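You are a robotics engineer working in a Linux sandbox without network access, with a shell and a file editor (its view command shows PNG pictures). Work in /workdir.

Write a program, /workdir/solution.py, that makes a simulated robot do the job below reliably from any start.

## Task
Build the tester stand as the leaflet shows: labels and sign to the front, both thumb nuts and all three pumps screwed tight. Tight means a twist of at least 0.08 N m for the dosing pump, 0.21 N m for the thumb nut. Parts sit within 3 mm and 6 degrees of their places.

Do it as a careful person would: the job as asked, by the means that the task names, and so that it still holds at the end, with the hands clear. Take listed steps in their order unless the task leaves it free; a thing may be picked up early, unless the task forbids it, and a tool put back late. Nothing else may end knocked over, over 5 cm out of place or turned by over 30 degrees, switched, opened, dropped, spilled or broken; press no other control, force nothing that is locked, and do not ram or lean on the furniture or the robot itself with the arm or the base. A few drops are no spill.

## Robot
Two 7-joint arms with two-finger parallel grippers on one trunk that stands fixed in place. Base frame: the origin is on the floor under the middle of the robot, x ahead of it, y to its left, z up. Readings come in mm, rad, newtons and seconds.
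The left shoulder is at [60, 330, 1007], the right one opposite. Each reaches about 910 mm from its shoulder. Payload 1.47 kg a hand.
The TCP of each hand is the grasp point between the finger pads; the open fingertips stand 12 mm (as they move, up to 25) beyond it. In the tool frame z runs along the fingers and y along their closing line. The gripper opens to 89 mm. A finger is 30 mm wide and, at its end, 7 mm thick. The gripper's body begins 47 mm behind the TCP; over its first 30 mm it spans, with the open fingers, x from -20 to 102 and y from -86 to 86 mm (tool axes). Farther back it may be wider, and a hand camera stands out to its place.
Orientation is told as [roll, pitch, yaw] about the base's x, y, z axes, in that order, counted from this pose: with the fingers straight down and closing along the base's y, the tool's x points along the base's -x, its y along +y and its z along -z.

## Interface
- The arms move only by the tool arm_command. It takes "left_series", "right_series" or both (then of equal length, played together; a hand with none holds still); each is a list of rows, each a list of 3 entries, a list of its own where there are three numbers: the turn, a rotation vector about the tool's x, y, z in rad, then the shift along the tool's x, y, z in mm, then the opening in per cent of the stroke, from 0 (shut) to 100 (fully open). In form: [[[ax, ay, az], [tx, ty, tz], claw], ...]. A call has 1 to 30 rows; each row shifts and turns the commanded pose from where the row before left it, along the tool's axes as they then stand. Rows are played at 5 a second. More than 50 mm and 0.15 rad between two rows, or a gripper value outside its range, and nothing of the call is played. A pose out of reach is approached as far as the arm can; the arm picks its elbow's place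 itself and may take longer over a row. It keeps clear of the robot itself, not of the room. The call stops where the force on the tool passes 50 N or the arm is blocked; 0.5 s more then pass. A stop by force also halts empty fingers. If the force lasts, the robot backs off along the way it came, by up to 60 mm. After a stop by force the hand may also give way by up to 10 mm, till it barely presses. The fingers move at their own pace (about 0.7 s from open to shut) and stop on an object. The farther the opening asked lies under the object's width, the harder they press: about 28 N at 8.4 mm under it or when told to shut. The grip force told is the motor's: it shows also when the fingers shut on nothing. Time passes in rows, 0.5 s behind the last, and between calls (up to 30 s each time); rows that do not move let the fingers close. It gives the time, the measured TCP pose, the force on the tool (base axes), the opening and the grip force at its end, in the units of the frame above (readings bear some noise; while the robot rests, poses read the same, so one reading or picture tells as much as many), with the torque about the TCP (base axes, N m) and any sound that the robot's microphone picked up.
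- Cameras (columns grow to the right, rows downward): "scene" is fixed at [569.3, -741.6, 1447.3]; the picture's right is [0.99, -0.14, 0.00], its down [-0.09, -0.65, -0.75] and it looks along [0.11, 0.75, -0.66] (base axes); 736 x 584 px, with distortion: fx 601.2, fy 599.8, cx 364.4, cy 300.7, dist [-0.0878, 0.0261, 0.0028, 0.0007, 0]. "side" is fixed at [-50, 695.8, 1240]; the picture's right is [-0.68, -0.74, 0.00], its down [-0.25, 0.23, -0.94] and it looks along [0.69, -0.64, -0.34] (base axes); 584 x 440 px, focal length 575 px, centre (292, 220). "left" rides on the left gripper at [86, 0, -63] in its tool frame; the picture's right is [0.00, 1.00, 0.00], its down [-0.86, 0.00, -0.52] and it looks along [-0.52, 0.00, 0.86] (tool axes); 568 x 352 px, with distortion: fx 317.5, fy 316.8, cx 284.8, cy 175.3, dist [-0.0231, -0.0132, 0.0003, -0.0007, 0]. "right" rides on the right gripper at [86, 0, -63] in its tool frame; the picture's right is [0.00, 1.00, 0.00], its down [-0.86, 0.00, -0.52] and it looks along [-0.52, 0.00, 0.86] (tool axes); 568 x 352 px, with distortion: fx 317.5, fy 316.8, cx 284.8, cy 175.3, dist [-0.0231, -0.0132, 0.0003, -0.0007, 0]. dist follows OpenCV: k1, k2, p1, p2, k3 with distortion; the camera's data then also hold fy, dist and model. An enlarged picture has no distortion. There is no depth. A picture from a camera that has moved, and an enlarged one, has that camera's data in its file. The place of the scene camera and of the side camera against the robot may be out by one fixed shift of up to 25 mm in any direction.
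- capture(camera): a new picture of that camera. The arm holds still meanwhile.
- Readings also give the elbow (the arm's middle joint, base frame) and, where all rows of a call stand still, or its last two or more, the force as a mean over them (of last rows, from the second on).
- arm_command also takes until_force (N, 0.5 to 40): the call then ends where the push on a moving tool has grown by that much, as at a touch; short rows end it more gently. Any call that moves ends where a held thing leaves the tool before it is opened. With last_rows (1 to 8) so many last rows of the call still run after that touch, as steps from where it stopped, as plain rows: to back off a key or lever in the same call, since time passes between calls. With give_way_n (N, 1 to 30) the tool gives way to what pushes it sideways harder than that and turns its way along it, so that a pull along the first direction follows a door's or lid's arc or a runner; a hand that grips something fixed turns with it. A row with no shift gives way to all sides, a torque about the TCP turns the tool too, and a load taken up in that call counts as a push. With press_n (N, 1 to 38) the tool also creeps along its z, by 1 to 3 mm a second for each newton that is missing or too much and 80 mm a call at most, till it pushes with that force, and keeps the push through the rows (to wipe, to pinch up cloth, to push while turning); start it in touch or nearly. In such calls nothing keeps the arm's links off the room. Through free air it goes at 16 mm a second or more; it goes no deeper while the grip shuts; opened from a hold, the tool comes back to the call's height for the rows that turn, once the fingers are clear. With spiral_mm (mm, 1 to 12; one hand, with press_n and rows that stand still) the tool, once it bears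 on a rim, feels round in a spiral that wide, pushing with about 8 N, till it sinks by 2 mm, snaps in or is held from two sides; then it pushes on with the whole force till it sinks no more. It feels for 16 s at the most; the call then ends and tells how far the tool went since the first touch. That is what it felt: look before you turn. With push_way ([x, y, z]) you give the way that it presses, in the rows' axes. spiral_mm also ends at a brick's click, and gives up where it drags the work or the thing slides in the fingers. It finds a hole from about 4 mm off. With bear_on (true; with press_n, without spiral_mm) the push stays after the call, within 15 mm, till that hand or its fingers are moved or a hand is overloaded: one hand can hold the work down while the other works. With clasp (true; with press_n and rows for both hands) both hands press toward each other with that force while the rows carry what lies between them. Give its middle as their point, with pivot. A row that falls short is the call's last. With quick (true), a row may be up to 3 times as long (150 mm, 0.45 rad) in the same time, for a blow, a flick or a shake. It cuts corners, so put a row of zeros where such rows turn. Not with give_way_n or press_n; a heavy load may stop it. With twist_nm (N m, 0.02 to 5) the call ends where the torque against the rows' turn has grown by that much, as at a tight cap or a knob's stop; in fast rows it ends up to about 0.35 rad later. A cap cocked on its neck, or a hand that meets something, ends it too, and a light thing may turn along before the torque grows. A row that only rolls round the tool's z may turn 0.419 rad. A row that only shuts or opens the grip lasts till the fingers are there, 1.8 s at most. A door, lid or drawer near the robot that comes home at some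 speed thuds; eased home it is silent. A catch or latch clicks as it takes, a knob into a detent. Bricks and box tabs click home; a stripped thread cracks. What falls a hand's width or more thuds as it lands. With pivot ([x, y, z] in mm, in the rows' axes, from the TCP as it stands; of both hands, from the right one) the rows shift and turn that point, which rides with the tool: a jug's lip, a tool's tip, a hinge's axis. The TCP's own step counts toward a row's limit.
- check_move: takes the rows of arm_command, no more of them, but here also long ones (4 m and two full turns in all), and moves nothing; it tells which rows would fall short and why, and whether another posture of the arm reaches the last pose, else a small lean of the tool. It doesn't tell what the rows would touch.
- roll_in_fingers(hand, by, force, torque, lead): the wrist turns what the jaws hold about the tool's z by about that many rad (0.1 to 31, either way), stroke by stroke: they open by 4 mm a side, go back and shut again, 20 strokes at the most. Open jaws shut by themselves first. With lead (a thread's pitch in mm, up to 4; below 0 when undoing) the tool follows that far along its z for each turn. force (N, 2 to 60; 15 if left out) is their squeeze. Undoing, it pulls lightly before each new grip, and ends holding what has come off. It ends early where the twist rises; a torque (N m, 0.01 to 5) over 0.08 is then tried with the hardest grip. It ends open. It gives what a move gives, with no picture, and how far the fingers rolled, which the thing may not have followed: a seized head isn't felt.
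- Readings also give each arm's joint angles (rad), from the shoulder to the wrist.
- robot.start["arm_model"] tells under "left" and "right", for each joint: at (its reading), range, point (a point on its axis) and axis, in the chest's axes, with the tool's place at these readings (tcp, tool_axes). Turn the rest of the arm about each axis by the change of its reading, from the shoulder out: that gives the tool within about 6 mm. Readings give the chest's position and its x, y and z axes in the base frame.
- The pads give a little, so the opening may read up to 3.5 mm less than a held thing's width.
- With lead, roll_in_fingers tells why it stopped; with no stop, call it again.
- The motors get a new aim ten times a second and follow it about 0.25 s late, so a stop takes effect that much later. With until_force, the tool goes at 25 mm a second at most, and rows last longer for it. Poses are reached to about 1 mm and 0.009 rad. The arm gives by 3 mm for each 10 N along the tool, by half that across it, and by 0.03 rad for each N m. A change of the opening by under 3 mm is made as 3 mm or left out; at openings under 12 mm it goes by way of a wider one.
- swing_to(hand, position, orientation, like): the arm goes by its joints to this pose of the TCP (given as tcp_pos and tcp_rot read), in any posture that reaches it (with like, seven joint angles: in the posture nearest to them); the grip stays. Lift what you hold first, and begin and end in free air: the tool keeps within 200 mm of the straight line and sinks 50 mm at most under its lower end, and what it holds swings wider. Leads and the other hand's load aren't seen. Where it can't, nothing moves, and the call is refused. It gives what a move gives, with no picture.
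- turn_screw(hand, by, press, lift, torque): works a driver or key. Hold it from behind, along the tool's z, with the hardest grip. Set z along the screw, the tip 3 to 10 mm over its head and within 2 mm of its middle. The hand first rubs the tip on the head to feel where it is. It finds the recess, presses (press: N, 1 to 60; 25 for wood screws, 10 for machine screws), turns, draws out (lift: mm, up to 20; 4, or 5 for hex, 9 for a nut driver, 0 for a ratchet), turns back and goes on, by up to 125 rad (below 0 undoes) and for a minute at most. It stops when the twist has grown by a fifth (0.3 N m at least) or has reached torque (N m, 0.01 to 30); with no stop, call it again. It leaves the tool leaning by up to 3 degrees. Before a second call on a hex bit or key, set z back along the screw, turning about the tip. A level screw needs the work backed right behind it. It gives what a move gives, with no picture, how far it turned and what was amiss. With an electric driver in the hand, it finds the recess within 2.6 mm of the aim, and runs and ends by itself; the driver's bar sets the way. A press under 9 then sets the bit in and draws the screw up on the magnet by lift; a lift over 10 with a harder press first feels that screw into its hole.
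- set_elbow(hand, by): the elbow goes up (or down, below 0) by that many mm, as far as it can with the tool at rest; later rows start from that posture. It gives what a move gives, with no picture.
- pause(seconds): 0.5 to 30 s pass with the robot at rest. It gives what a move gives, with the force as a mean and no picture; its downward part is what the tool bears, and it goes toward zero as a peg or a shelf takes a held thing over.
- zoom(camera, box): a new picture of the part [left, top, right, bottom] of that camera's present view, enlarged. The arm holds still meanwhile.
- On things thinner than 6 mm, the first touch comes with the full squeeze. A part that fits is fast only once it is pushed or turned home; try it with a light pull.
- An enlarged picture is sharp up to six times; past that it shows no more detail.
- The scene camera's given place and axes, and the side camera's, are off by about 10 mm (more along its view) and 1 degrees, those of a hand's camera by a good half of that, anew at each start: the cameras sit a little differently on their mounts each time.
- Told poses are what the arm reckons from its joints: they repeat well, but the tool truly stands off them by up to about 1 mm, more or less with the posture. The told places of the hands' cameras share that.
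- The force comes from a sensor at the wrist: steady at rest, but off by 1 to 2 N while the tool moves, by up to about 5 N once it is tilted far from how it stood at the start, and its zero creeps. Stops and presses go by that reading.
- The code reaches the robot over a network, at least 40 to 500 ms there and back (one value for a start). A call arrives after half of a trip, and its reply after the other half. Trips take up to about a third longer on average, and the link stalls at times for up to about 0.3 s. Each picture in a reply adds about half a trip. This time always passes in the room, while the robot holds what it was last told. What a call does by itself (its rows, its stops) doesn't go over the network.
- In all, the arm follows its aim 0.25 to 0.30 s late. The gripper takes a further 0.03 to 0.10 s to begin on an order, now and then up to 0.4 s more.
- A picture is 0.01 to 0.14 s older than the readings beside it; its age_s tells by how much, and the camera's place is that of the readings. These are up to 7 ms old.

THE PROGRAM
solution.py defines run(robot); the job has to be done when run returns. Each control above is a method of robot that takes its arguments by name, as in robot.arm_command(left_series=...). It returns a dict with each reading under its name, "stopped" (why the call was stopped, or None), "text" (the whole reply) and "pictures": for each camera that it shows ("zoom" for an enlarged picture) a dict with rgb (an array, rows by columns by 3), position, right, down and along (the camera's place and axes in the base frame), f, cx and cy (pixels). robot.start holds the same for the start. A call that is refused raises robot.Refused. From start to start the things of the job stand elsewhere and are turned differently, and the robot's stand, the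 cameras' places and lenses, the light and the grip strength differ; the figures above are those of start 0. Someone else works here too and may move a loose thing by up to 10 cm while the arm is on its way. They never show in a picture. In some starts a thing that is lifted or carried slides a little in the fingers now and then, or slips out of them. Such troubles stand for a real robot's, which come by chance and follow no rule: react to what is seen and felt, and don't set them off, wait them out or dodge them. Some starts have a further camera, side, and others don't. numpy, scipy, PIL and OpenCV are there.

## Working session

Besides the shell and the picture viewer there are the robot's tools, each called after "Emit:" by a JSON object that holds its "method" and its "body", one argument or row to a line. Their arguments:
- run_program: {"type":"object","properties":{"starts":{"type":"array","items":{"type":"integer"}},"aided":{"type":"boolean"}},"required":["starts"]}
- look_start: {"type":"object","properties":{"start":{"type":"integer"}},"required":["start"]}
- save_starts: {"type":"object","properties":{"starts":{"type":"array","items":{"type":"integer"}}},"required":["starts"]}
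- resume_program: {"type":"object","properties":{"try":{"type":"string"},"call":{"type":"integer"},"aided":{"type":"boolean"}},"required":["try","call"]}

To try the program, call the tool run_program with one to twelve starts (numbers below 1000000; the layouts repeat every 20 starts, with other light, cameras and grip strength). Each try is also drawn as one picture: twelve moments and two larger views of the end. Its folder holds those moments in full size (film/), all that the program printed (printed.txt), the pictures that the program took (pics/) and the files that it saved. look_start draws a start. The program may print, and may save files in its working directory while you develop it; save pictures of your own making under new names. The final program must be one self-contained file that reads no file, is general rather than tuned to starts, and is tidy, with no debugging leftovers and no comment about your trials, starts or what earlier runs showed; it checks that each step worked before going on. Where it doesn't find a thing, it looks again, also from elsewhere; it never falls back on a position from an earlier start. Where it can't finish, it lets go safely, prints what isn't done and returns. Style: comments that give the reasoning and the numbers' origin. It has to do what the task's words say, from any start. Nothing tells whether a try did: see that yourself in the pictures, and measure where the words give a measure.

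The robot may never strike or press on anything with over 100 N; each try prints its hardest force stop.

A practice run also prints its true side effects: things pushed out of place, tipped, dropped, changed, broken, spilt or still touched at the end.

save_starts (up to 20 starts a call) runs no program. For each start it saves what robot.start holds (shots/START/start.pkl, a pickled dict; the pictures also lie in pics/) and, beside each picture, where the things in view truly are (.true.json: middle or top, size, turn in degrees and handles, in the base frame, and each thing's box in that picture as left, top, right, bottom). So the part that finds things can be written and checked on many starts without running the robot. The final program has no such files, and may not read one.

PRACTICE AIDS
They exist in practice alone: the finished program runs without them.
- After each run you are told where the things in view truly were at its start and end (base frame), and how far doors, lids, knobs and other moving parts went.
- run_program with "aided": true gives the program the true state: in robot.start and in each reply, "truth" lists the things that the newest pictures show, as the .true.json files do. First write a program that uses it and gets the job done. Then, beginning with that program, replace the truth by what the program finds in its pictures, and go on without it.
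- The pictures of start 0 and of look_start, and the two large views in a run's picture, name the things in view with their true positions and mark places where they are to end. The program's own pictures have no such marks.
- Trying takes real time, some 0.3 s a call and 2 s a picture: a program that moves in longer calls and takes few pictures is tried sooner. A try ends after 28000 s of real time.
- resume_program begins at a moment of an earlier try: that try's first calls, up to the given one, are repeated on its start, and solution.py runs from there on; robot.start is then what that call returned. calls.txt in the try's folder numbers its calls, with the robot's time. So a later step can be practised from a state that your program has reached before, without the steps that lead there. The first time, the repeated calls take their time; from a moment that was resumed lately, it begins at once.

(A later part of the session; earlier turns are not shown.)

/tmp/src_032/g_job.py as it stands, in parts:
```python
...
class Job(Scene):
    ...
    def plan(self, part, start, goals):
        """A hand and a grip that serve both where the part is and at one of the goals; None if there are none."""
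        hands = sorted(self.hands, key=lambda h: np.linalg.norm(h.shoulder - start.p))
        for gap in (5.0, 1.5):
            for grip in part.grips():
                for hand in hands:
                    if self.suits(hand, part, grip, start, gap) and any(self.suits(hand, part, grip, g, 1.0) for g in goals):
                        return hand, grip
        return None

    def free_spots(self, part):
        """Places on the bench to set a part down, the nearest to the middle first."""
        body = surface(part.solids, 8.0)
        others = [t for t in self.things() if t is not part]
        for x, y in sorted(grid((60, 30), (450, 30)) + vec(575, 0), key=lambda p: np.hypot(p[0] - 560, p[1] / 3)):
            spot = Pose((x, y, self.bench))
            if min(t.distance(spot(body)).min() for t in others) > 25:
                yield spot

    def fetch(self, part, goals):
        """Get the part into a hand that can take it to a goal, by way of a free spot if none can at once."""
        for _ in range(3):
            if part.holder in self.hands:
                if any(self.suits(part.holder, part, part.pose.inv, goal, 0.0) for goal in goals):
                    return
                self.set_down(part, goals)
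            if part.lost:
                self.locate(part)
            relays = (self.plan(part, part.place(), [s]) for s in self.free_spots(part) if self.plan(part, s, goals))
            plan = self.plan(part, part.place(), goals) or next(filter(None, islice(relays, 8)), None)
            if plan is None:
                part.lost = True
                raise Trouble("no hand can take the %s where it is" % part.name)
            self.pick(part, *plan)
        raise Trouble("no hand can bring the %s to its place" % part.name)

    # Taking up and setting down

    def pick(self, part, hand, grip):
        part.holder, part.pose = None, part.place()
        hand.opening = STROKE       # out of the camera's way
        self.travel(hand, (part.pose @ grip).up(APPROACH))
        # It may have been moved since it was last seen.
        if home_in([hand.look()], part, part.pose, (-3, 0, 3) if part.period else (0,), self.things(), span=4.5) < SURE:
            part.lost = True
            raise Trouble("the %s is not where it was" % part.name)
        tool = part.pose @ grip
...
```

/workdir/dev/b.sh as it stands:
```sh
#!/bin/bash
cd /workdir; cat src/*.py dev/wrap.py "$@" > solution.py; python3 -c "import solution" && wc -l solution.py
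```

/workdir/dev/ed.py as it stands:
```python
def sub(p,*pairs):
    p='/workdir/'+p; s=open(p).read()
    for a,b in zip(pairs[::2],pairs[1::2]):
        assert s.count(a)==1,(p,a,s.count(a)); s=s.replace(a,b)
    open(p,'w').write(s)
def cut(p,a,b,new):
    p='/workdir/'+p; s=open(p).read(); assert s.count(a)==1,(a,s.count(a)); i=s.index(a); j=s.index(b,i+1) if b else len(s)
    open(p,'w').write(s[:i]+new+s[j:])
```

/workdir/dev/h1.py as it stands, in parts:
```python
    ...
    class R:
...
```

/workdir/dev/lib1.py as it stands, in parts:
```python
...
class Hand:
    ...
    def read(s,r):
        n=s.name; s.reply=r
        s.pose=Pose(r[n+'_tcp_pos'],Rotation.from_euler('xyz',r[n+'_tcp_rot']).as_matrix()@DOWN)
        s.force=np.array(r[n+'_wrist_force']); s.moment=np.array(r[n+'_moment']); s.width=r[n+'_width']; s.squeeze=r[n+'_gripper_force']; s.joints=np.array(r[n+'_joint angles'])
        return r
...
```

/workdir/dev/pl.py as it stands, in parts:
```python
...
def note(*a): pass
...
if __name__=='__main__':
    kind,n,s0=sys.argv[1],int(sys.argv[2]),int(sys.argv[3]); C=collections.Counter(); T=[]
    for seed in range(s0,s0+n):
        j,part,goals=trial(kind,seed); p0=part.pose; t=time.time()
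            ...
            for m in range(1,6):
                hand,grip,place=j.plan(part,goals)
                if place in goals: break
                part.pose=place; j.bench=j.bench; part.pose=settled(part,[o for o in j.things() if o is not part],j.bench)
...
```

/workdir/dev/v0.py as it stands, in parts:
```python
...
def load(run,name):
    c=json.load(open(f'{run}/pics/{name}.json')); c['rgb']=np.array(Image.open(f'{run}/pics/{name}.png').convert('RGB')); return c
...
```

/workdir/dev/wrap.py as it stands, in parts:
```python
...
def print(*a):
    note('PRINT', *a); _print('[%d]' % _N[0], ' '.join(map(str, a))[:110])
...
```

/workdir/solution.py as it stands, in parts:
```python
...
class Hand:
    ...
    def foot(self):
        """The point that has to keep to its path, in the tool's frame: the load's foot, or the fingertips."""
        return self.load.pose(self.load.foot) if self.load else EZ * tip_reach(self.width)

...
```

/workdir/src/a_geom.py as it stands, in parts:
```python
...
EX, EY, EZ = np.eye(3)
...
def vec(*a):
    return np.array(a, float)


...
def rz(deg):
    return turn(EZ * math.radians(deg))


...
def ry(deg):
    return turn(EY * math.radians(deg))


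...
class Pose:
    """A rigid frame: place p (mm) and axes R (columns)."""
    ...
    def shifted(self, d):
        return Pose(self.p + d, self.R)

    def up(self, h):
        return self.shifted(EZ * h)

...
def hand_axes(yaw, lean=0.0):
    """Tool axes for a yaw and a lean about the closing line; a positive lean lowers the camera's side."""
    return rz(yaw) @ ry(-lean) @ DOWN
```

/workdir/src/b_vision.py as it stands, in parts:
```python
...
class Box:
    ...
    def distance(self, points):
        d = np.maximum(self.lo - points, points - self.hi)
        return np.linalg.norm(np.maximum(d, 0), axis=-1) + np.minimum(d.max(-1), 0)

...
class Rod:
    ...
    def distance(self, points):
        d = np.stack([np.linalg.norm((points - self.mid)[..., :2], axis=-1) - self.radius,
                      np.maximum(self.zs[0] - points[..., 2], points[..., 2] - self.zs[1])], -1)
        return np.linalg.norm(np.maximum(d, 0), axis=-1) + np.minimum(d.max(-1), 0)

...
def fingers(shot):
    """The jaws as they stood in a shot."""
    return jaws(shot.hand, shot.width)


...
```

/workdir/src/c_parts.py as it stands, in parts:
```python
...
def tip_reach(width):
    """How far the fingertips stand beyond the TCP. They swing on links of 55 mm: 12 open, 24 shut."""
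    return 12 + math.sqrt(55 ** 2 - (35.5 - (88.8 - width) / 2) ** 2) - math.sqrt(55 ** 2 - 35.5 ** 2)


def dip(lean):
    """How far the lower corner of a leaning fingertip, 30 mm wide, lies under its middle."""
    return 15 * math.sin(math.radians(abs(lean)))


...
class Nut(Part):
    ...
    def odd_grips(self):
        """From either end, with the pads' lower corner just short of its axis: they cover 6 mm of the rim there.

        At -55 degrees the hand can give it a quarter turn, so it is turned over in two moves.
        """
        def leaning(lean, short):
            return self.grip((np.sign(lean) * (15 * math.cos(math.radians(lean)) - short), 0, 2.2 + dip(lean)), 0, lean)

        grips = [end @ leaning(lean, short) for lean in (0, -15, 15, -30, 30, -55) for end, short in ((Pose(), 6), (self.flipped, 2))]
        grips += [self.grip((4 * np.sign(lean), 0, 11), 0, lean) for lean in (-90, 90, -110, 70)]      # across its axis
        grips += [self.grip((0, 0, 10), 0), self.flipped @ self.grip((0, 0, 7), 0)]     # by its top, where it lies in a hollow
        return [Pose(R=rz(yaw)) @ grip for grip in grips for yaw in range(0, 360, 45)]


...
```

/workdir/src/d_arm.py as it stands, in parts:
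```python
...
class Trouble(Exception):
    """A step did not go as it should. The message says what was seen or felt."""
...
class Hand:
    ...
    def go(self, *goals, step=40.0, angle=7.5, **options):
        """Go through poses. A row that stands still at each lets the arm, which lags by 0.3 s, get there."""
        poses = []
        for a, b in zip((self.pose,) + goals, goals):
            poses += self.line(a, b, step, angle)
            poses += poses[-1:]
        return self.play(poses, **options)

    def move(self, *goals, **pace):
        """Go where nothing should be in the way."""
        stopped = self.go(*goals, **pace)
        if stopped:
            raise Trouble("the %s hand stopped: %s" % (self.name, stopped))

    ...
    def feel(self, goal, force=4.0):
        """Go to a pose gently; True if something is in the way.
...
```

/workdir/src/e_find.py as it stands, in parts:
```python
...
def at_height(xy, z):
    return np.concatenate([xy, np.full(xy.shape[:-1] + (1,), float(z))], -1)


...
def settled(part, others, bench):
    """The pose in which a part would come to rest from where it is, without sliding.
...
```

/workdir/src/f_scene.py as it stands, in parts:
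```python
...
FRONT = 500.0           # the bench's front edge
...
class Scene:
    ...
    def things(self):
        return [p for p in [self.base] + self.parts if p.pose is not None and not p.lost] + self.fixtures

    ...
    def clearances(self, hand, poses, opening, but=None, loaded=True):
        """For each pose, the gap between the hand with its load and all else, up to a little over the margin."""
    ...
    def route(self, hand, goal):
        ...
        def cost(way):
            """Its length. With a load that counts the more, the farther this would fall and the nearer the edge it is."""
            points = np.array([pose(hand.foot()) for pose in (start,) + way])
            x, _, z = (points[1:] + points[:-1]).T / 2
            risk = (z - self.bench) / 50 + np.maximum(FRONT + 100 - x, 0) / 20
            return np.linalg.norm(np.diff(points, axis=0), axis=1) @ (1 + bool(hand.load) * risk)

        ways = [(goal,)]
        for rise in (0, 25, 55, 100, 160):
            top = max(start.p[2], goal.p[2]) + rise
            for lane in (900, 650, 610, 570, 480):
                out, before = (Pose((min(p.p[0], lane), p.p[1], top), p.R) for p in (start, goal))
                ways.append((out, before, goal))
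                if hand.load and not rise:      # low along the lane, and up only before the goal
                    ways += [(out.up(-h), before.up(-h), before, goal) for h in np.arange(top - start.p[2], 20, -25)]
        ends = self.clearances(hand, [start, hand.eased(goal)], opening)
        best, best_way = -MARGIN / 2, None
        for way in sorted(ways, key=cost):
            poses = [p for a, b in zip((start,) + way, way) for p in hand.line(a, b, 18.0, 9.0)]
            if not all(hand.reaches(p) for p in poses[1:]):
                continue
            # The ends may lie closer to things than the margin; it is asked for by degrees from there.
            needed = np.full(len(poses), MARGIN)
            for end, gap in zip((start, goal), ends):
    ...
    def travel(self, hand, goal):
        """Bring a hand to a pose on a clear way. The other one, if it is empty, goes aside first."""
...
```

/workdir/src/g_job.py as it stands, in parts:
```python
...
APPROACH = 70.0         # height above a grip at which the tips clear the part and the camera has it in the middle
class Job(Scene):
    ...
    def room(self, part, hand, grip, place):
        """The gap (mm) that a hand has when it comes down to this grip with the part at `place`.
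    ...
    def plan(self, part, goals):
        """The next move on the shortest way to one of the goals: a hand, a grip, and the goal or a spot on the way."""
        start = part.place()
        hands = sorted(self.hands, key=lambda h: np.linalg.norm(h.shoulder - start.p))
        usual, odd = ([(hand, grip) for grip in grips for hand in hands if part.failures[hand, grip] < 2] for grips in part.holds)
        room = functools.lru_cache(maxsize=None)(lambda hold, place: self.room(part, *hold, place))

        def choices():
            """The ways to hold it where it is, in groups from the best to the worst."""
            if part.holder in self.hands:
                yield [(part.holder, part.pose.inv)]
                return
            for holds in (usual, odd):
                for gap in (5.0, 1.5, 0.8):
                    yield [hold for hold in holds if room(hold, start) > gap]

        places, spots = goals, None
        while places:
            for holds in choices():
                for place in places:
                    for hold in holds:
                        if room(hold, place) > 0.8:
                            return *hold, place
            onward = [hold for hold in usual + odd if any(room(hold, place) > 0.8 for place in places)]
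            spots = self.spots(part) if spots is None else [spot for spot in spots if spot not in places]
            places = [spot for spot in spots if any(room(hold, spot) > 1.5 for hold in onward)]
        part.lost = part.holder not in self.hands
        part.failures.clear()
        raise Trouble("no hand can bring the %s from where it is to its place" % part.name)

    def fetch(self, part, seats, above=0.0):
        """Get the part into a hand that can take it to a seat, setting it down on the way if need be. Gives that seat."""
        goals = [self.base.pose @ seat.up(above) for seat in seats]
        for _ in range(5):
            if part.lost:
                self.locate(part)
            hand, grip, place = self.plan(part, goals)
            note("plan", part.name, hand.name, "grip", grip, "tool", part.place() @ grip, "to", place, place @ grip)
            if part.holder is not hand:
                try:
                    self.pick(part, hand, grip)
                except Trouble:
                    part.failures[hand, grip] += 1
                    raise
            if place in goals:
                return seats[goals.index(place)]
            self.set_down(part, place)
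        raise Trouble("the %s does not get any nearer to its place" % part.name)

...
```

```bash
cd /workdir; cat > /tmp/e8.py <<'E'
exec(open('/workdir/dev/ed.py').read())
sub('src/g_job.py','''        part.lost = part.holder not in self.hands
        part.failures.clear()
        raise Trouble("no hand can bring the %s from where it is to its place" % part.name)
''','''        return None

    def drag_plan(self, part):
        """A hand, its pose with the shut fingers on top of the part, and a free way of 50 mm toward the most room."""
        others, body = [t for t in self.things() if t is not part], part.place()(part.body)
        centre = body.mean(0)
        top = vec(*centre[:2], body[np.linalg.norm((body - centre)[:, :2], axis=1) < 12, 2].max())

        def gaps(points):
            return np.min([t.distance(points) for t in others], 0)

        ways = [rz(yaw) @ EX * 50 for yaw in range(0, 360, 15)]
        ways.sort(key=lambda way: -gaps(at_height((body + way)[:, :2], self.bench + 8)).clip(None, 40).mean())
        for way in ways:
            if (centre + way)[0] > FRONT + 45 and gaps(body + 2 * EZ + np.linspace(0.2, 1, 9)[:, None, None] * way).min() > -0.5:
                for lean, yaw, hand in itertools.product((0, -20, 20, -40), range(0, 360, 45), self.hands):
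                    tool = Pose(top, hand_axes(yaw, lean)) @ Pose((0, 0, -tip_reach(0)))
                    poses = [tool.up(40)] + [tool.shifted(share * way) for share in np.linspace(0, 1, 5)]
                    if all(map(hand.reaches, poses)) and self.clearances(hand, poses, 0, part).min() > 2:
                        return hand, tool, way
        raise Trouble("no hand can bring the %s from where it is to its place" % part.name)

    def drag(self, part):
        """Draw a part out of a place that is too tight for the fingers. The pads grip it better than the bench does."""
        part.failures.clear()
        if part.holder in self.hands:
            raise Trouble("the %s can't be put down as it is held" % part.name)
        try:
            hand, tool, way = self.drag_plan(part)
            note("drag", hand.name, tool, way)
            hand.opening = 0.0
            self.travel(hand, tool.up(40))
            if hand.feel(tool.up(-6)):
                hand.go(hand.pose.shifted(way), step=5.0, press_n=5.0, push_way=(hand.pose.R.T @ -EZ).tolist())
            hand.move(hand.pose.up(APPROACH), step=20.0)
        finally:
            part.lost = True
''','''        """The next move on the shortest way to one of the goals: a hand, a grip, and the goal or a spot on the way."""
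''','''        """The next move on the shortest way to one of the goals: a hand, a grip, and the goal or a spot on the way; or None."""
''','''            hand, grip, place = self.plan(part, goals)
''','''            move = self.plan(part, goals)
            if move is None:
                self.drag(part)
                continue
            hand, grip, place = move
''')
sub('src/f_scene.py','np.maximum(FRONT + 100 - x, 0) / 20','np.maximum(FRONT + 150 - x, 0) / 30',
'''                    ways += [(out.up(-h), before.up(-h), before, goal) for h in np.arange(top - start.p[2], 20, -25)]
''','''                    for first in (out, out.shifted(EX * np.clip(before.p[0] - out.p[0], 0, 70))):
                        ways += [(first, before, goal)]
                        ways += [(first.up(-h), before.up(-h), before, goal) for h in np.arange(top - start.p[2], 20, -25)]
''','''      # low along the lane, and up only before the goal''','''      # away from the edge first, or low along the lane and up only before the goal''')
sub('dev/pl.py','''                hand,grip,place=j.plan(part,goals)
''','''                mv=j.plan(part,goals)
                if mv is None:
                    h,tool,way=j.drag_plan(part); print('  drag',seed,h.name,tool,np.round(way)); part.pose=part.pose.shifted(way)
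                    for _ in range(3): part.pose=settled(part,[o for o in j.things() if o is not part],j.bench)
                    if not part.period:
                        x,y,z=part.pose.R[:,2]; part.pose=Pose(part.pose.p,rz(math.degrees(math.atan2(y,x)))@ry(math.degrees(math.acos(np.clip(z,-1,1)))))
                    continue
                hand,grip,place=mv
''','''kind,n,s0=sys.argv[1],int(sys.argv[2]),int(sys.argv[3]);''','''kind=sys.argv[1];''','for seed in range(s0,s0+n):','for seed in eval(sys.argv[2]):')
E
python3 /tmp/e8.py; (python3 dev/pl.py nut "[1,5,15,16,56,58,62,63,70,77,78]" > /tmp/o1 2>&1) & (python3 dev/pl.py plate "[19,29]" > /tmp/o2 2>&1; python3 dev/pl.py bottle "[27]" >> /tmp/o2 2>&1; python3 /tmp/rt.py 044_start72 044_start78 | grep -v dosin >> /tmp/o2 ); wait; cat /tmp/o1 /tmp/o2
```

```text
  drag 1 right (713.8, -106.5, 890.4; yaw 135.0, tilt 20.0) [ 35. -35.   0.]
1 none@2 thumb nut mid [ 719. -113.  112.] z [0.4 0.5 0.8]
  drag 5 left (657.6, 128.0, 798.9; yaw 180.0, tilt 40.0) [-13.  48.   0.]
  drag 5 left (660.3, 176.3, 791.1; yaw -0.0, tilt 0.0) [-48.  13.   0.]
  drag 15 left (652.4, 108.6, 794.9; yaw -0.0, tilt 0.0) [-50.   0.   0.]
  drag 16 left (657.8, -28.2, 807.2; yaw -0.0, tilt 0.0) [ 0. 50.  0.]
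  drag 16 left (657.8, 21.8, 807.2; yaw -0.0, tilt 0.0) [ 0. 50.  0.]
  drag 16 left (657.8, 71.8, 807.2; yaw -0.0, tilt 0.0) [ -0. -50.   0.]
  drag 16 left (657.8, 21.8, 807.2; yaw -0.0, tilt 0.0) [ 0. 50.  0.]
  drag 16 left (657.8, 71.8, 807.2; yaw -0.0, tilt 0.0) [ -0. -50.   0.]
16 loop thumb nut mid [658. -29.  28.] z [-0.2  0.6  0.8]
  drag 56 right (598.7, -247.0, 790.7; yaw 45.0, tilt 0.0) [50.  0.  0.]
  drag 58 left (640.2, 118.8, 804.7; yaw -0.0, tilt 0.0) [-50.   0.   0.]
  drag 62 right (585.4, -135.6, 791.8; yaw -0.0, tilt 0.0) [ -0. -50.   0.]
63 none@1 thumb nut mid [746. -92.  27.] z [-1. -0.  0.]
70 none@1 thumb nut mid [657.  68.  25.] z [-0. -0. -1.]
  drag 77 right (618.4, -151.3, 791.1; yaw -0.0, tilt 0.0) [-48. -13.   0.]
  drag 78 left (700.2, 115.1, 892.3; yaw -0.0, tilt 0.0) [-35.  35.   0.]
nut {'none@2': 1, 4: 1, 2: 6, 'loop': 1, 'none@1': 2} time mean 22.2 max 72.1
  drag 19 left (607.8, 25.4, 785.5; yaw -0.0, tilt 0.0) [-50.   0.   0.]
  drag 29 left (634.6, 107.2, 806.7; yaw -0.0, tilt 0.0) [-50.   0.   0.]
plate {2: 2} time mean 13.1 max 13.6
bottle {2: 1} time mean 2.7 max 2.7
044_start72
   drip  r y90: 681,-311,14 628,-311,40 627,0,40 659,0,40 1.3s
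   orang r y-90: 596,192,30 596,192,56 710,-72,56 710,-72,56 0.4s
   yello l y90: 562,304,30 632,304,56 650,72,56 710,72,56 0.6s
   green l y-180: 574,434,30 574,434,56 657,0,56 710,0,56 1.1s
   locki l y90: 684,331,51 650,331,143 650,0,143 710,0,143 1.8s
   thumb r y-180: 525,-281,30 710,-126,150 0.2s
   thumb l y90: 566,-231,30 636,-231,150 709,126,150 709,126,150 1.8s
   sign l y90: 769,212,36 769,212,56 757,-80,56 757,-80,56 0.1s
044_start78
   drip  r y-90: 676,-307,14 631,-307,40 627,-1,40 658,-1,40 1.5s
   orang r y-90: 543,205,30 613,205,56 709,-73,56 709,-73,56 0.4s
   yello l y90: 575,301,30 645,301,56 650,71,56 709,71,56 0.5s
   green l y180: 596,429,30 615,429,56 617,-1,56 709,-1,56 1.4s
   locki l y90: 685,329,51 650,329,143 650,-1,143 709,-1,143 1.8s
   thumb r y180: 555,-351,30 709,-127,150 0.2s
   thumb l y90: 580,-207,30 650,-207,150 710,125,150 710,125,150 1.9s
   sign l y90: 769,210,36 769,210,56 757,-81,56 757,-81,56 0.1s
```

```bash
cd /workdir; cat > /tmp/e9.py <<'E'
exec(open('/workdir/dev/ed.py').read())
sub('src/f_scene.py','''            points = np.array([pose(hand.foot()) for pose in (start,) + way])
            x, _, z = (points[1:] + points[:-1]).T / 2
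            risk = (z - self.bench) / 50 + np.maximum(FRONT + 150 - x, 0) / 30
            return np.linalg.norm(np.diff(points, axis=0), axis=1) @ (1 + bool(hand.load) * risk)
''','''            points = np.array([pose(hand.foot()) for pose in (start,) + way])
            x, _, z = (points[1:] + points[:-1]).T / 2
            # A thing that falls over ends up to its own height and some 60 mm away.
            risk = (z - self.bench) / 50 + np.maximum(FRONT + 60 + hand.load.hi[2] - x, 0) / 25 if hand.load else 0 * x
            return np.linalg.norm(np.diff(points, axis=0), axis=1) @ (1 + risk)
''')
sub('src/c_parts.py','''        def leaning(lean, short):
            return self.grip((np.sign(lean) * (15 * math.cos(math.radians(lean)) - short), 0, 2.2 + dip(lean)), 0, lean)
''','''        def leaning(lean, short, height=2.2):
            return self.grip((np.sign(lean) * (15 * math.cos(math.radians(lean)) - short), 0, height + dip(lean)), 0, lean)
''','''        grips += [self.grip((0, 0, 10), 0), self.flipped @ self.grip((0, 0, 7), 0)]     # by its top, where it lies in a hollow
''','''        grips += [end @ leaning(lean, 0, z) for lean in (0, -45) for end, z in ((Pose(), 9), (self.flipped, 4))]     # in a hollow
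''')
E
python3 /tmp/e9.py; (python3 dev/pl.py nut "[16,70]" > /tmp/o1 2>&1) & (python3 /tmp/rt.py 044_start72 044_start78 | grep -v -E "dosin|sign|drip" > /tmp/o2 ); wait; cat /tmp/o1 /tmp/o2 | cut -c1-120 | tail -18
sed -i "s/^_PLAN = .*/_PLAN = dict(P={'drip tray': .4, 'bottle': .35, 'locking plate': .8, 'thumb nut': .8}, STEPS=7, FIRST=0)/" dev/h1.py; dev/b.sh dev/h1.py; python3 -m pyflakes solution.py 2>/dev/null | head
```

```text
  drag 16 left (657.8, 71.8, 807.2; yaw -0.0, tilt 0.0) [ -0. -50.   0.]
16 loop thumb nut mid [658. -29.  28.] z [-0.2  0.6  0.8]
70 none@1 thumb nut mid [657.  68.  25.] z [-0. -0. -1.]
nut {'loop': 1, 'none@1': 1} time mean 57.2 max 94.8
044_start72
   orang r y-90: 596,192,30 596,192,56 710,-72,56 710,-72,56 0.4s
   yello l y90: 562,304,30 632,304,56 650,72,56 710,72,56 0.5s
   green l y-180: 574,434,30 574,434,56 657,0,56 710,0,56 1.1s
   locki l y90: 684,331,51 610,331,76 610,0,76 610,0,143 710,0,143 2.0s
   thumb r y-180: 525,-281,30 710,-126,150 0.1s
   thumb l y135: 566,-231,30 566,-231,30 615,126,30 615,126,150 709,126,150 0.9s
044_start78
   orang r y-90: 543,205,30 613,205,56 709,-73,56 709,-73,56 0.2s
   yello l y90: 575,301,30 645,301,56 650,71,56 709,71,56 0.5s
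   green l y180: 596,429,30 615,429,56 617,-1,56 709,-1,56 1.4s
   locki l y90: 685,329,51 610,329,76 610,-1,76 610,-1,143 709,-1,143 2.1s
   thumb r y180: 555,-351,30 709,-127,150 0.2s
   thumb l y135: 580,-207,30 580,-207,30 615,125,30 615,125,150 710,125,150 0.9s
2239 solution.py
```

```bash
cd /workdir && ls && wc -l src/*.py && cat dev/h1.py && cat dev/b.sh && ls tries 2>/dev/null | tail -20
```

```text
dev
pics
runs
shots
solution.py
src
start0
    98 src/a_geom.py
   391 src/b_vision.py
   288 src/c_parts.py
   209 src/d_arm.py
   308 src/e_find.py
   277 src/f_scene.py
   552 src/g_job.py
  2123 total

# practice harness: let go of carried parts at random points, to exercise the recovery
import random
_DROPS = {}
_PLAN = dict(P={'drip tray': .4, 'bottle': .35, 'locking plate': .8, 'thumb nut': .8}, STEPS=7, FIRST=0)
_travel = Scene.travel
def _travel2(self, hand, goal):
    part = hand.load
    if part and not _DROPS:
        random.seed(repr(self.bottles['green'].home) + repr(hand.mount.p))
    if part and part not in _DROPS:
        p = [v for k, v in _PLAN['P'].items() if k in part.name]
        _DROPS[part] = bool(p) and random.random() < p[0]
    if not (part and _DROPS[part]):
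        return _travel(self, hand, goal)
    _DROPS[part] = False
    cmd = hand.robot.arm_command
    class R:
        Refused = hand.robot.Refused
        def __getattr__(s, n): return getattr(real, n)
        def arm_command(s, **k):
            rows = k[hand.name + '_series']; i = random.randrange(max(1, len(rows) - 2)); claw = rows[0][2]
            hand.robot = real
            cmd(**{hand.name + '_series': rows[:i] + [[a, b, 100] for a, b, _ in rows[i:i + 2]]})
            cmd(**{hand.name + '_series': [[[0, 0, 0], [0, 0, 0], 100]] * 3})
            r = dict(cmd(**{hand.name + '_series': [[[0, 0, 0], [0, 0, 0], claw]]}))
            r['stopped'] = 'HARNESS drop at %s' % np.round(r[hand.name + '_tcp_pos'])
            return r
    real = hand.robot; hand.robot = R()
    try: return _travel(self, hand, goal)
    finally: hand.robot = real
Scene.travel = _travel2
_steps = Job.steps
Job.steps = lambda self: list(_steps(self))[:_PLAN['STEPS']]
_loc = Scene.locate
def _loc2(self, part):
    _loc(self, part); _print('[%d] found' % _N[0], part.name, part.pose, np.round(part.pose.R[:, 2], 1))
Scene.locate = _loc2
#!/bin/bash
cd /workdir; cat src/*.py dev/wrap.py "$@" > solution.py; python3 -c "import solution" && wc -l solution.py
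```

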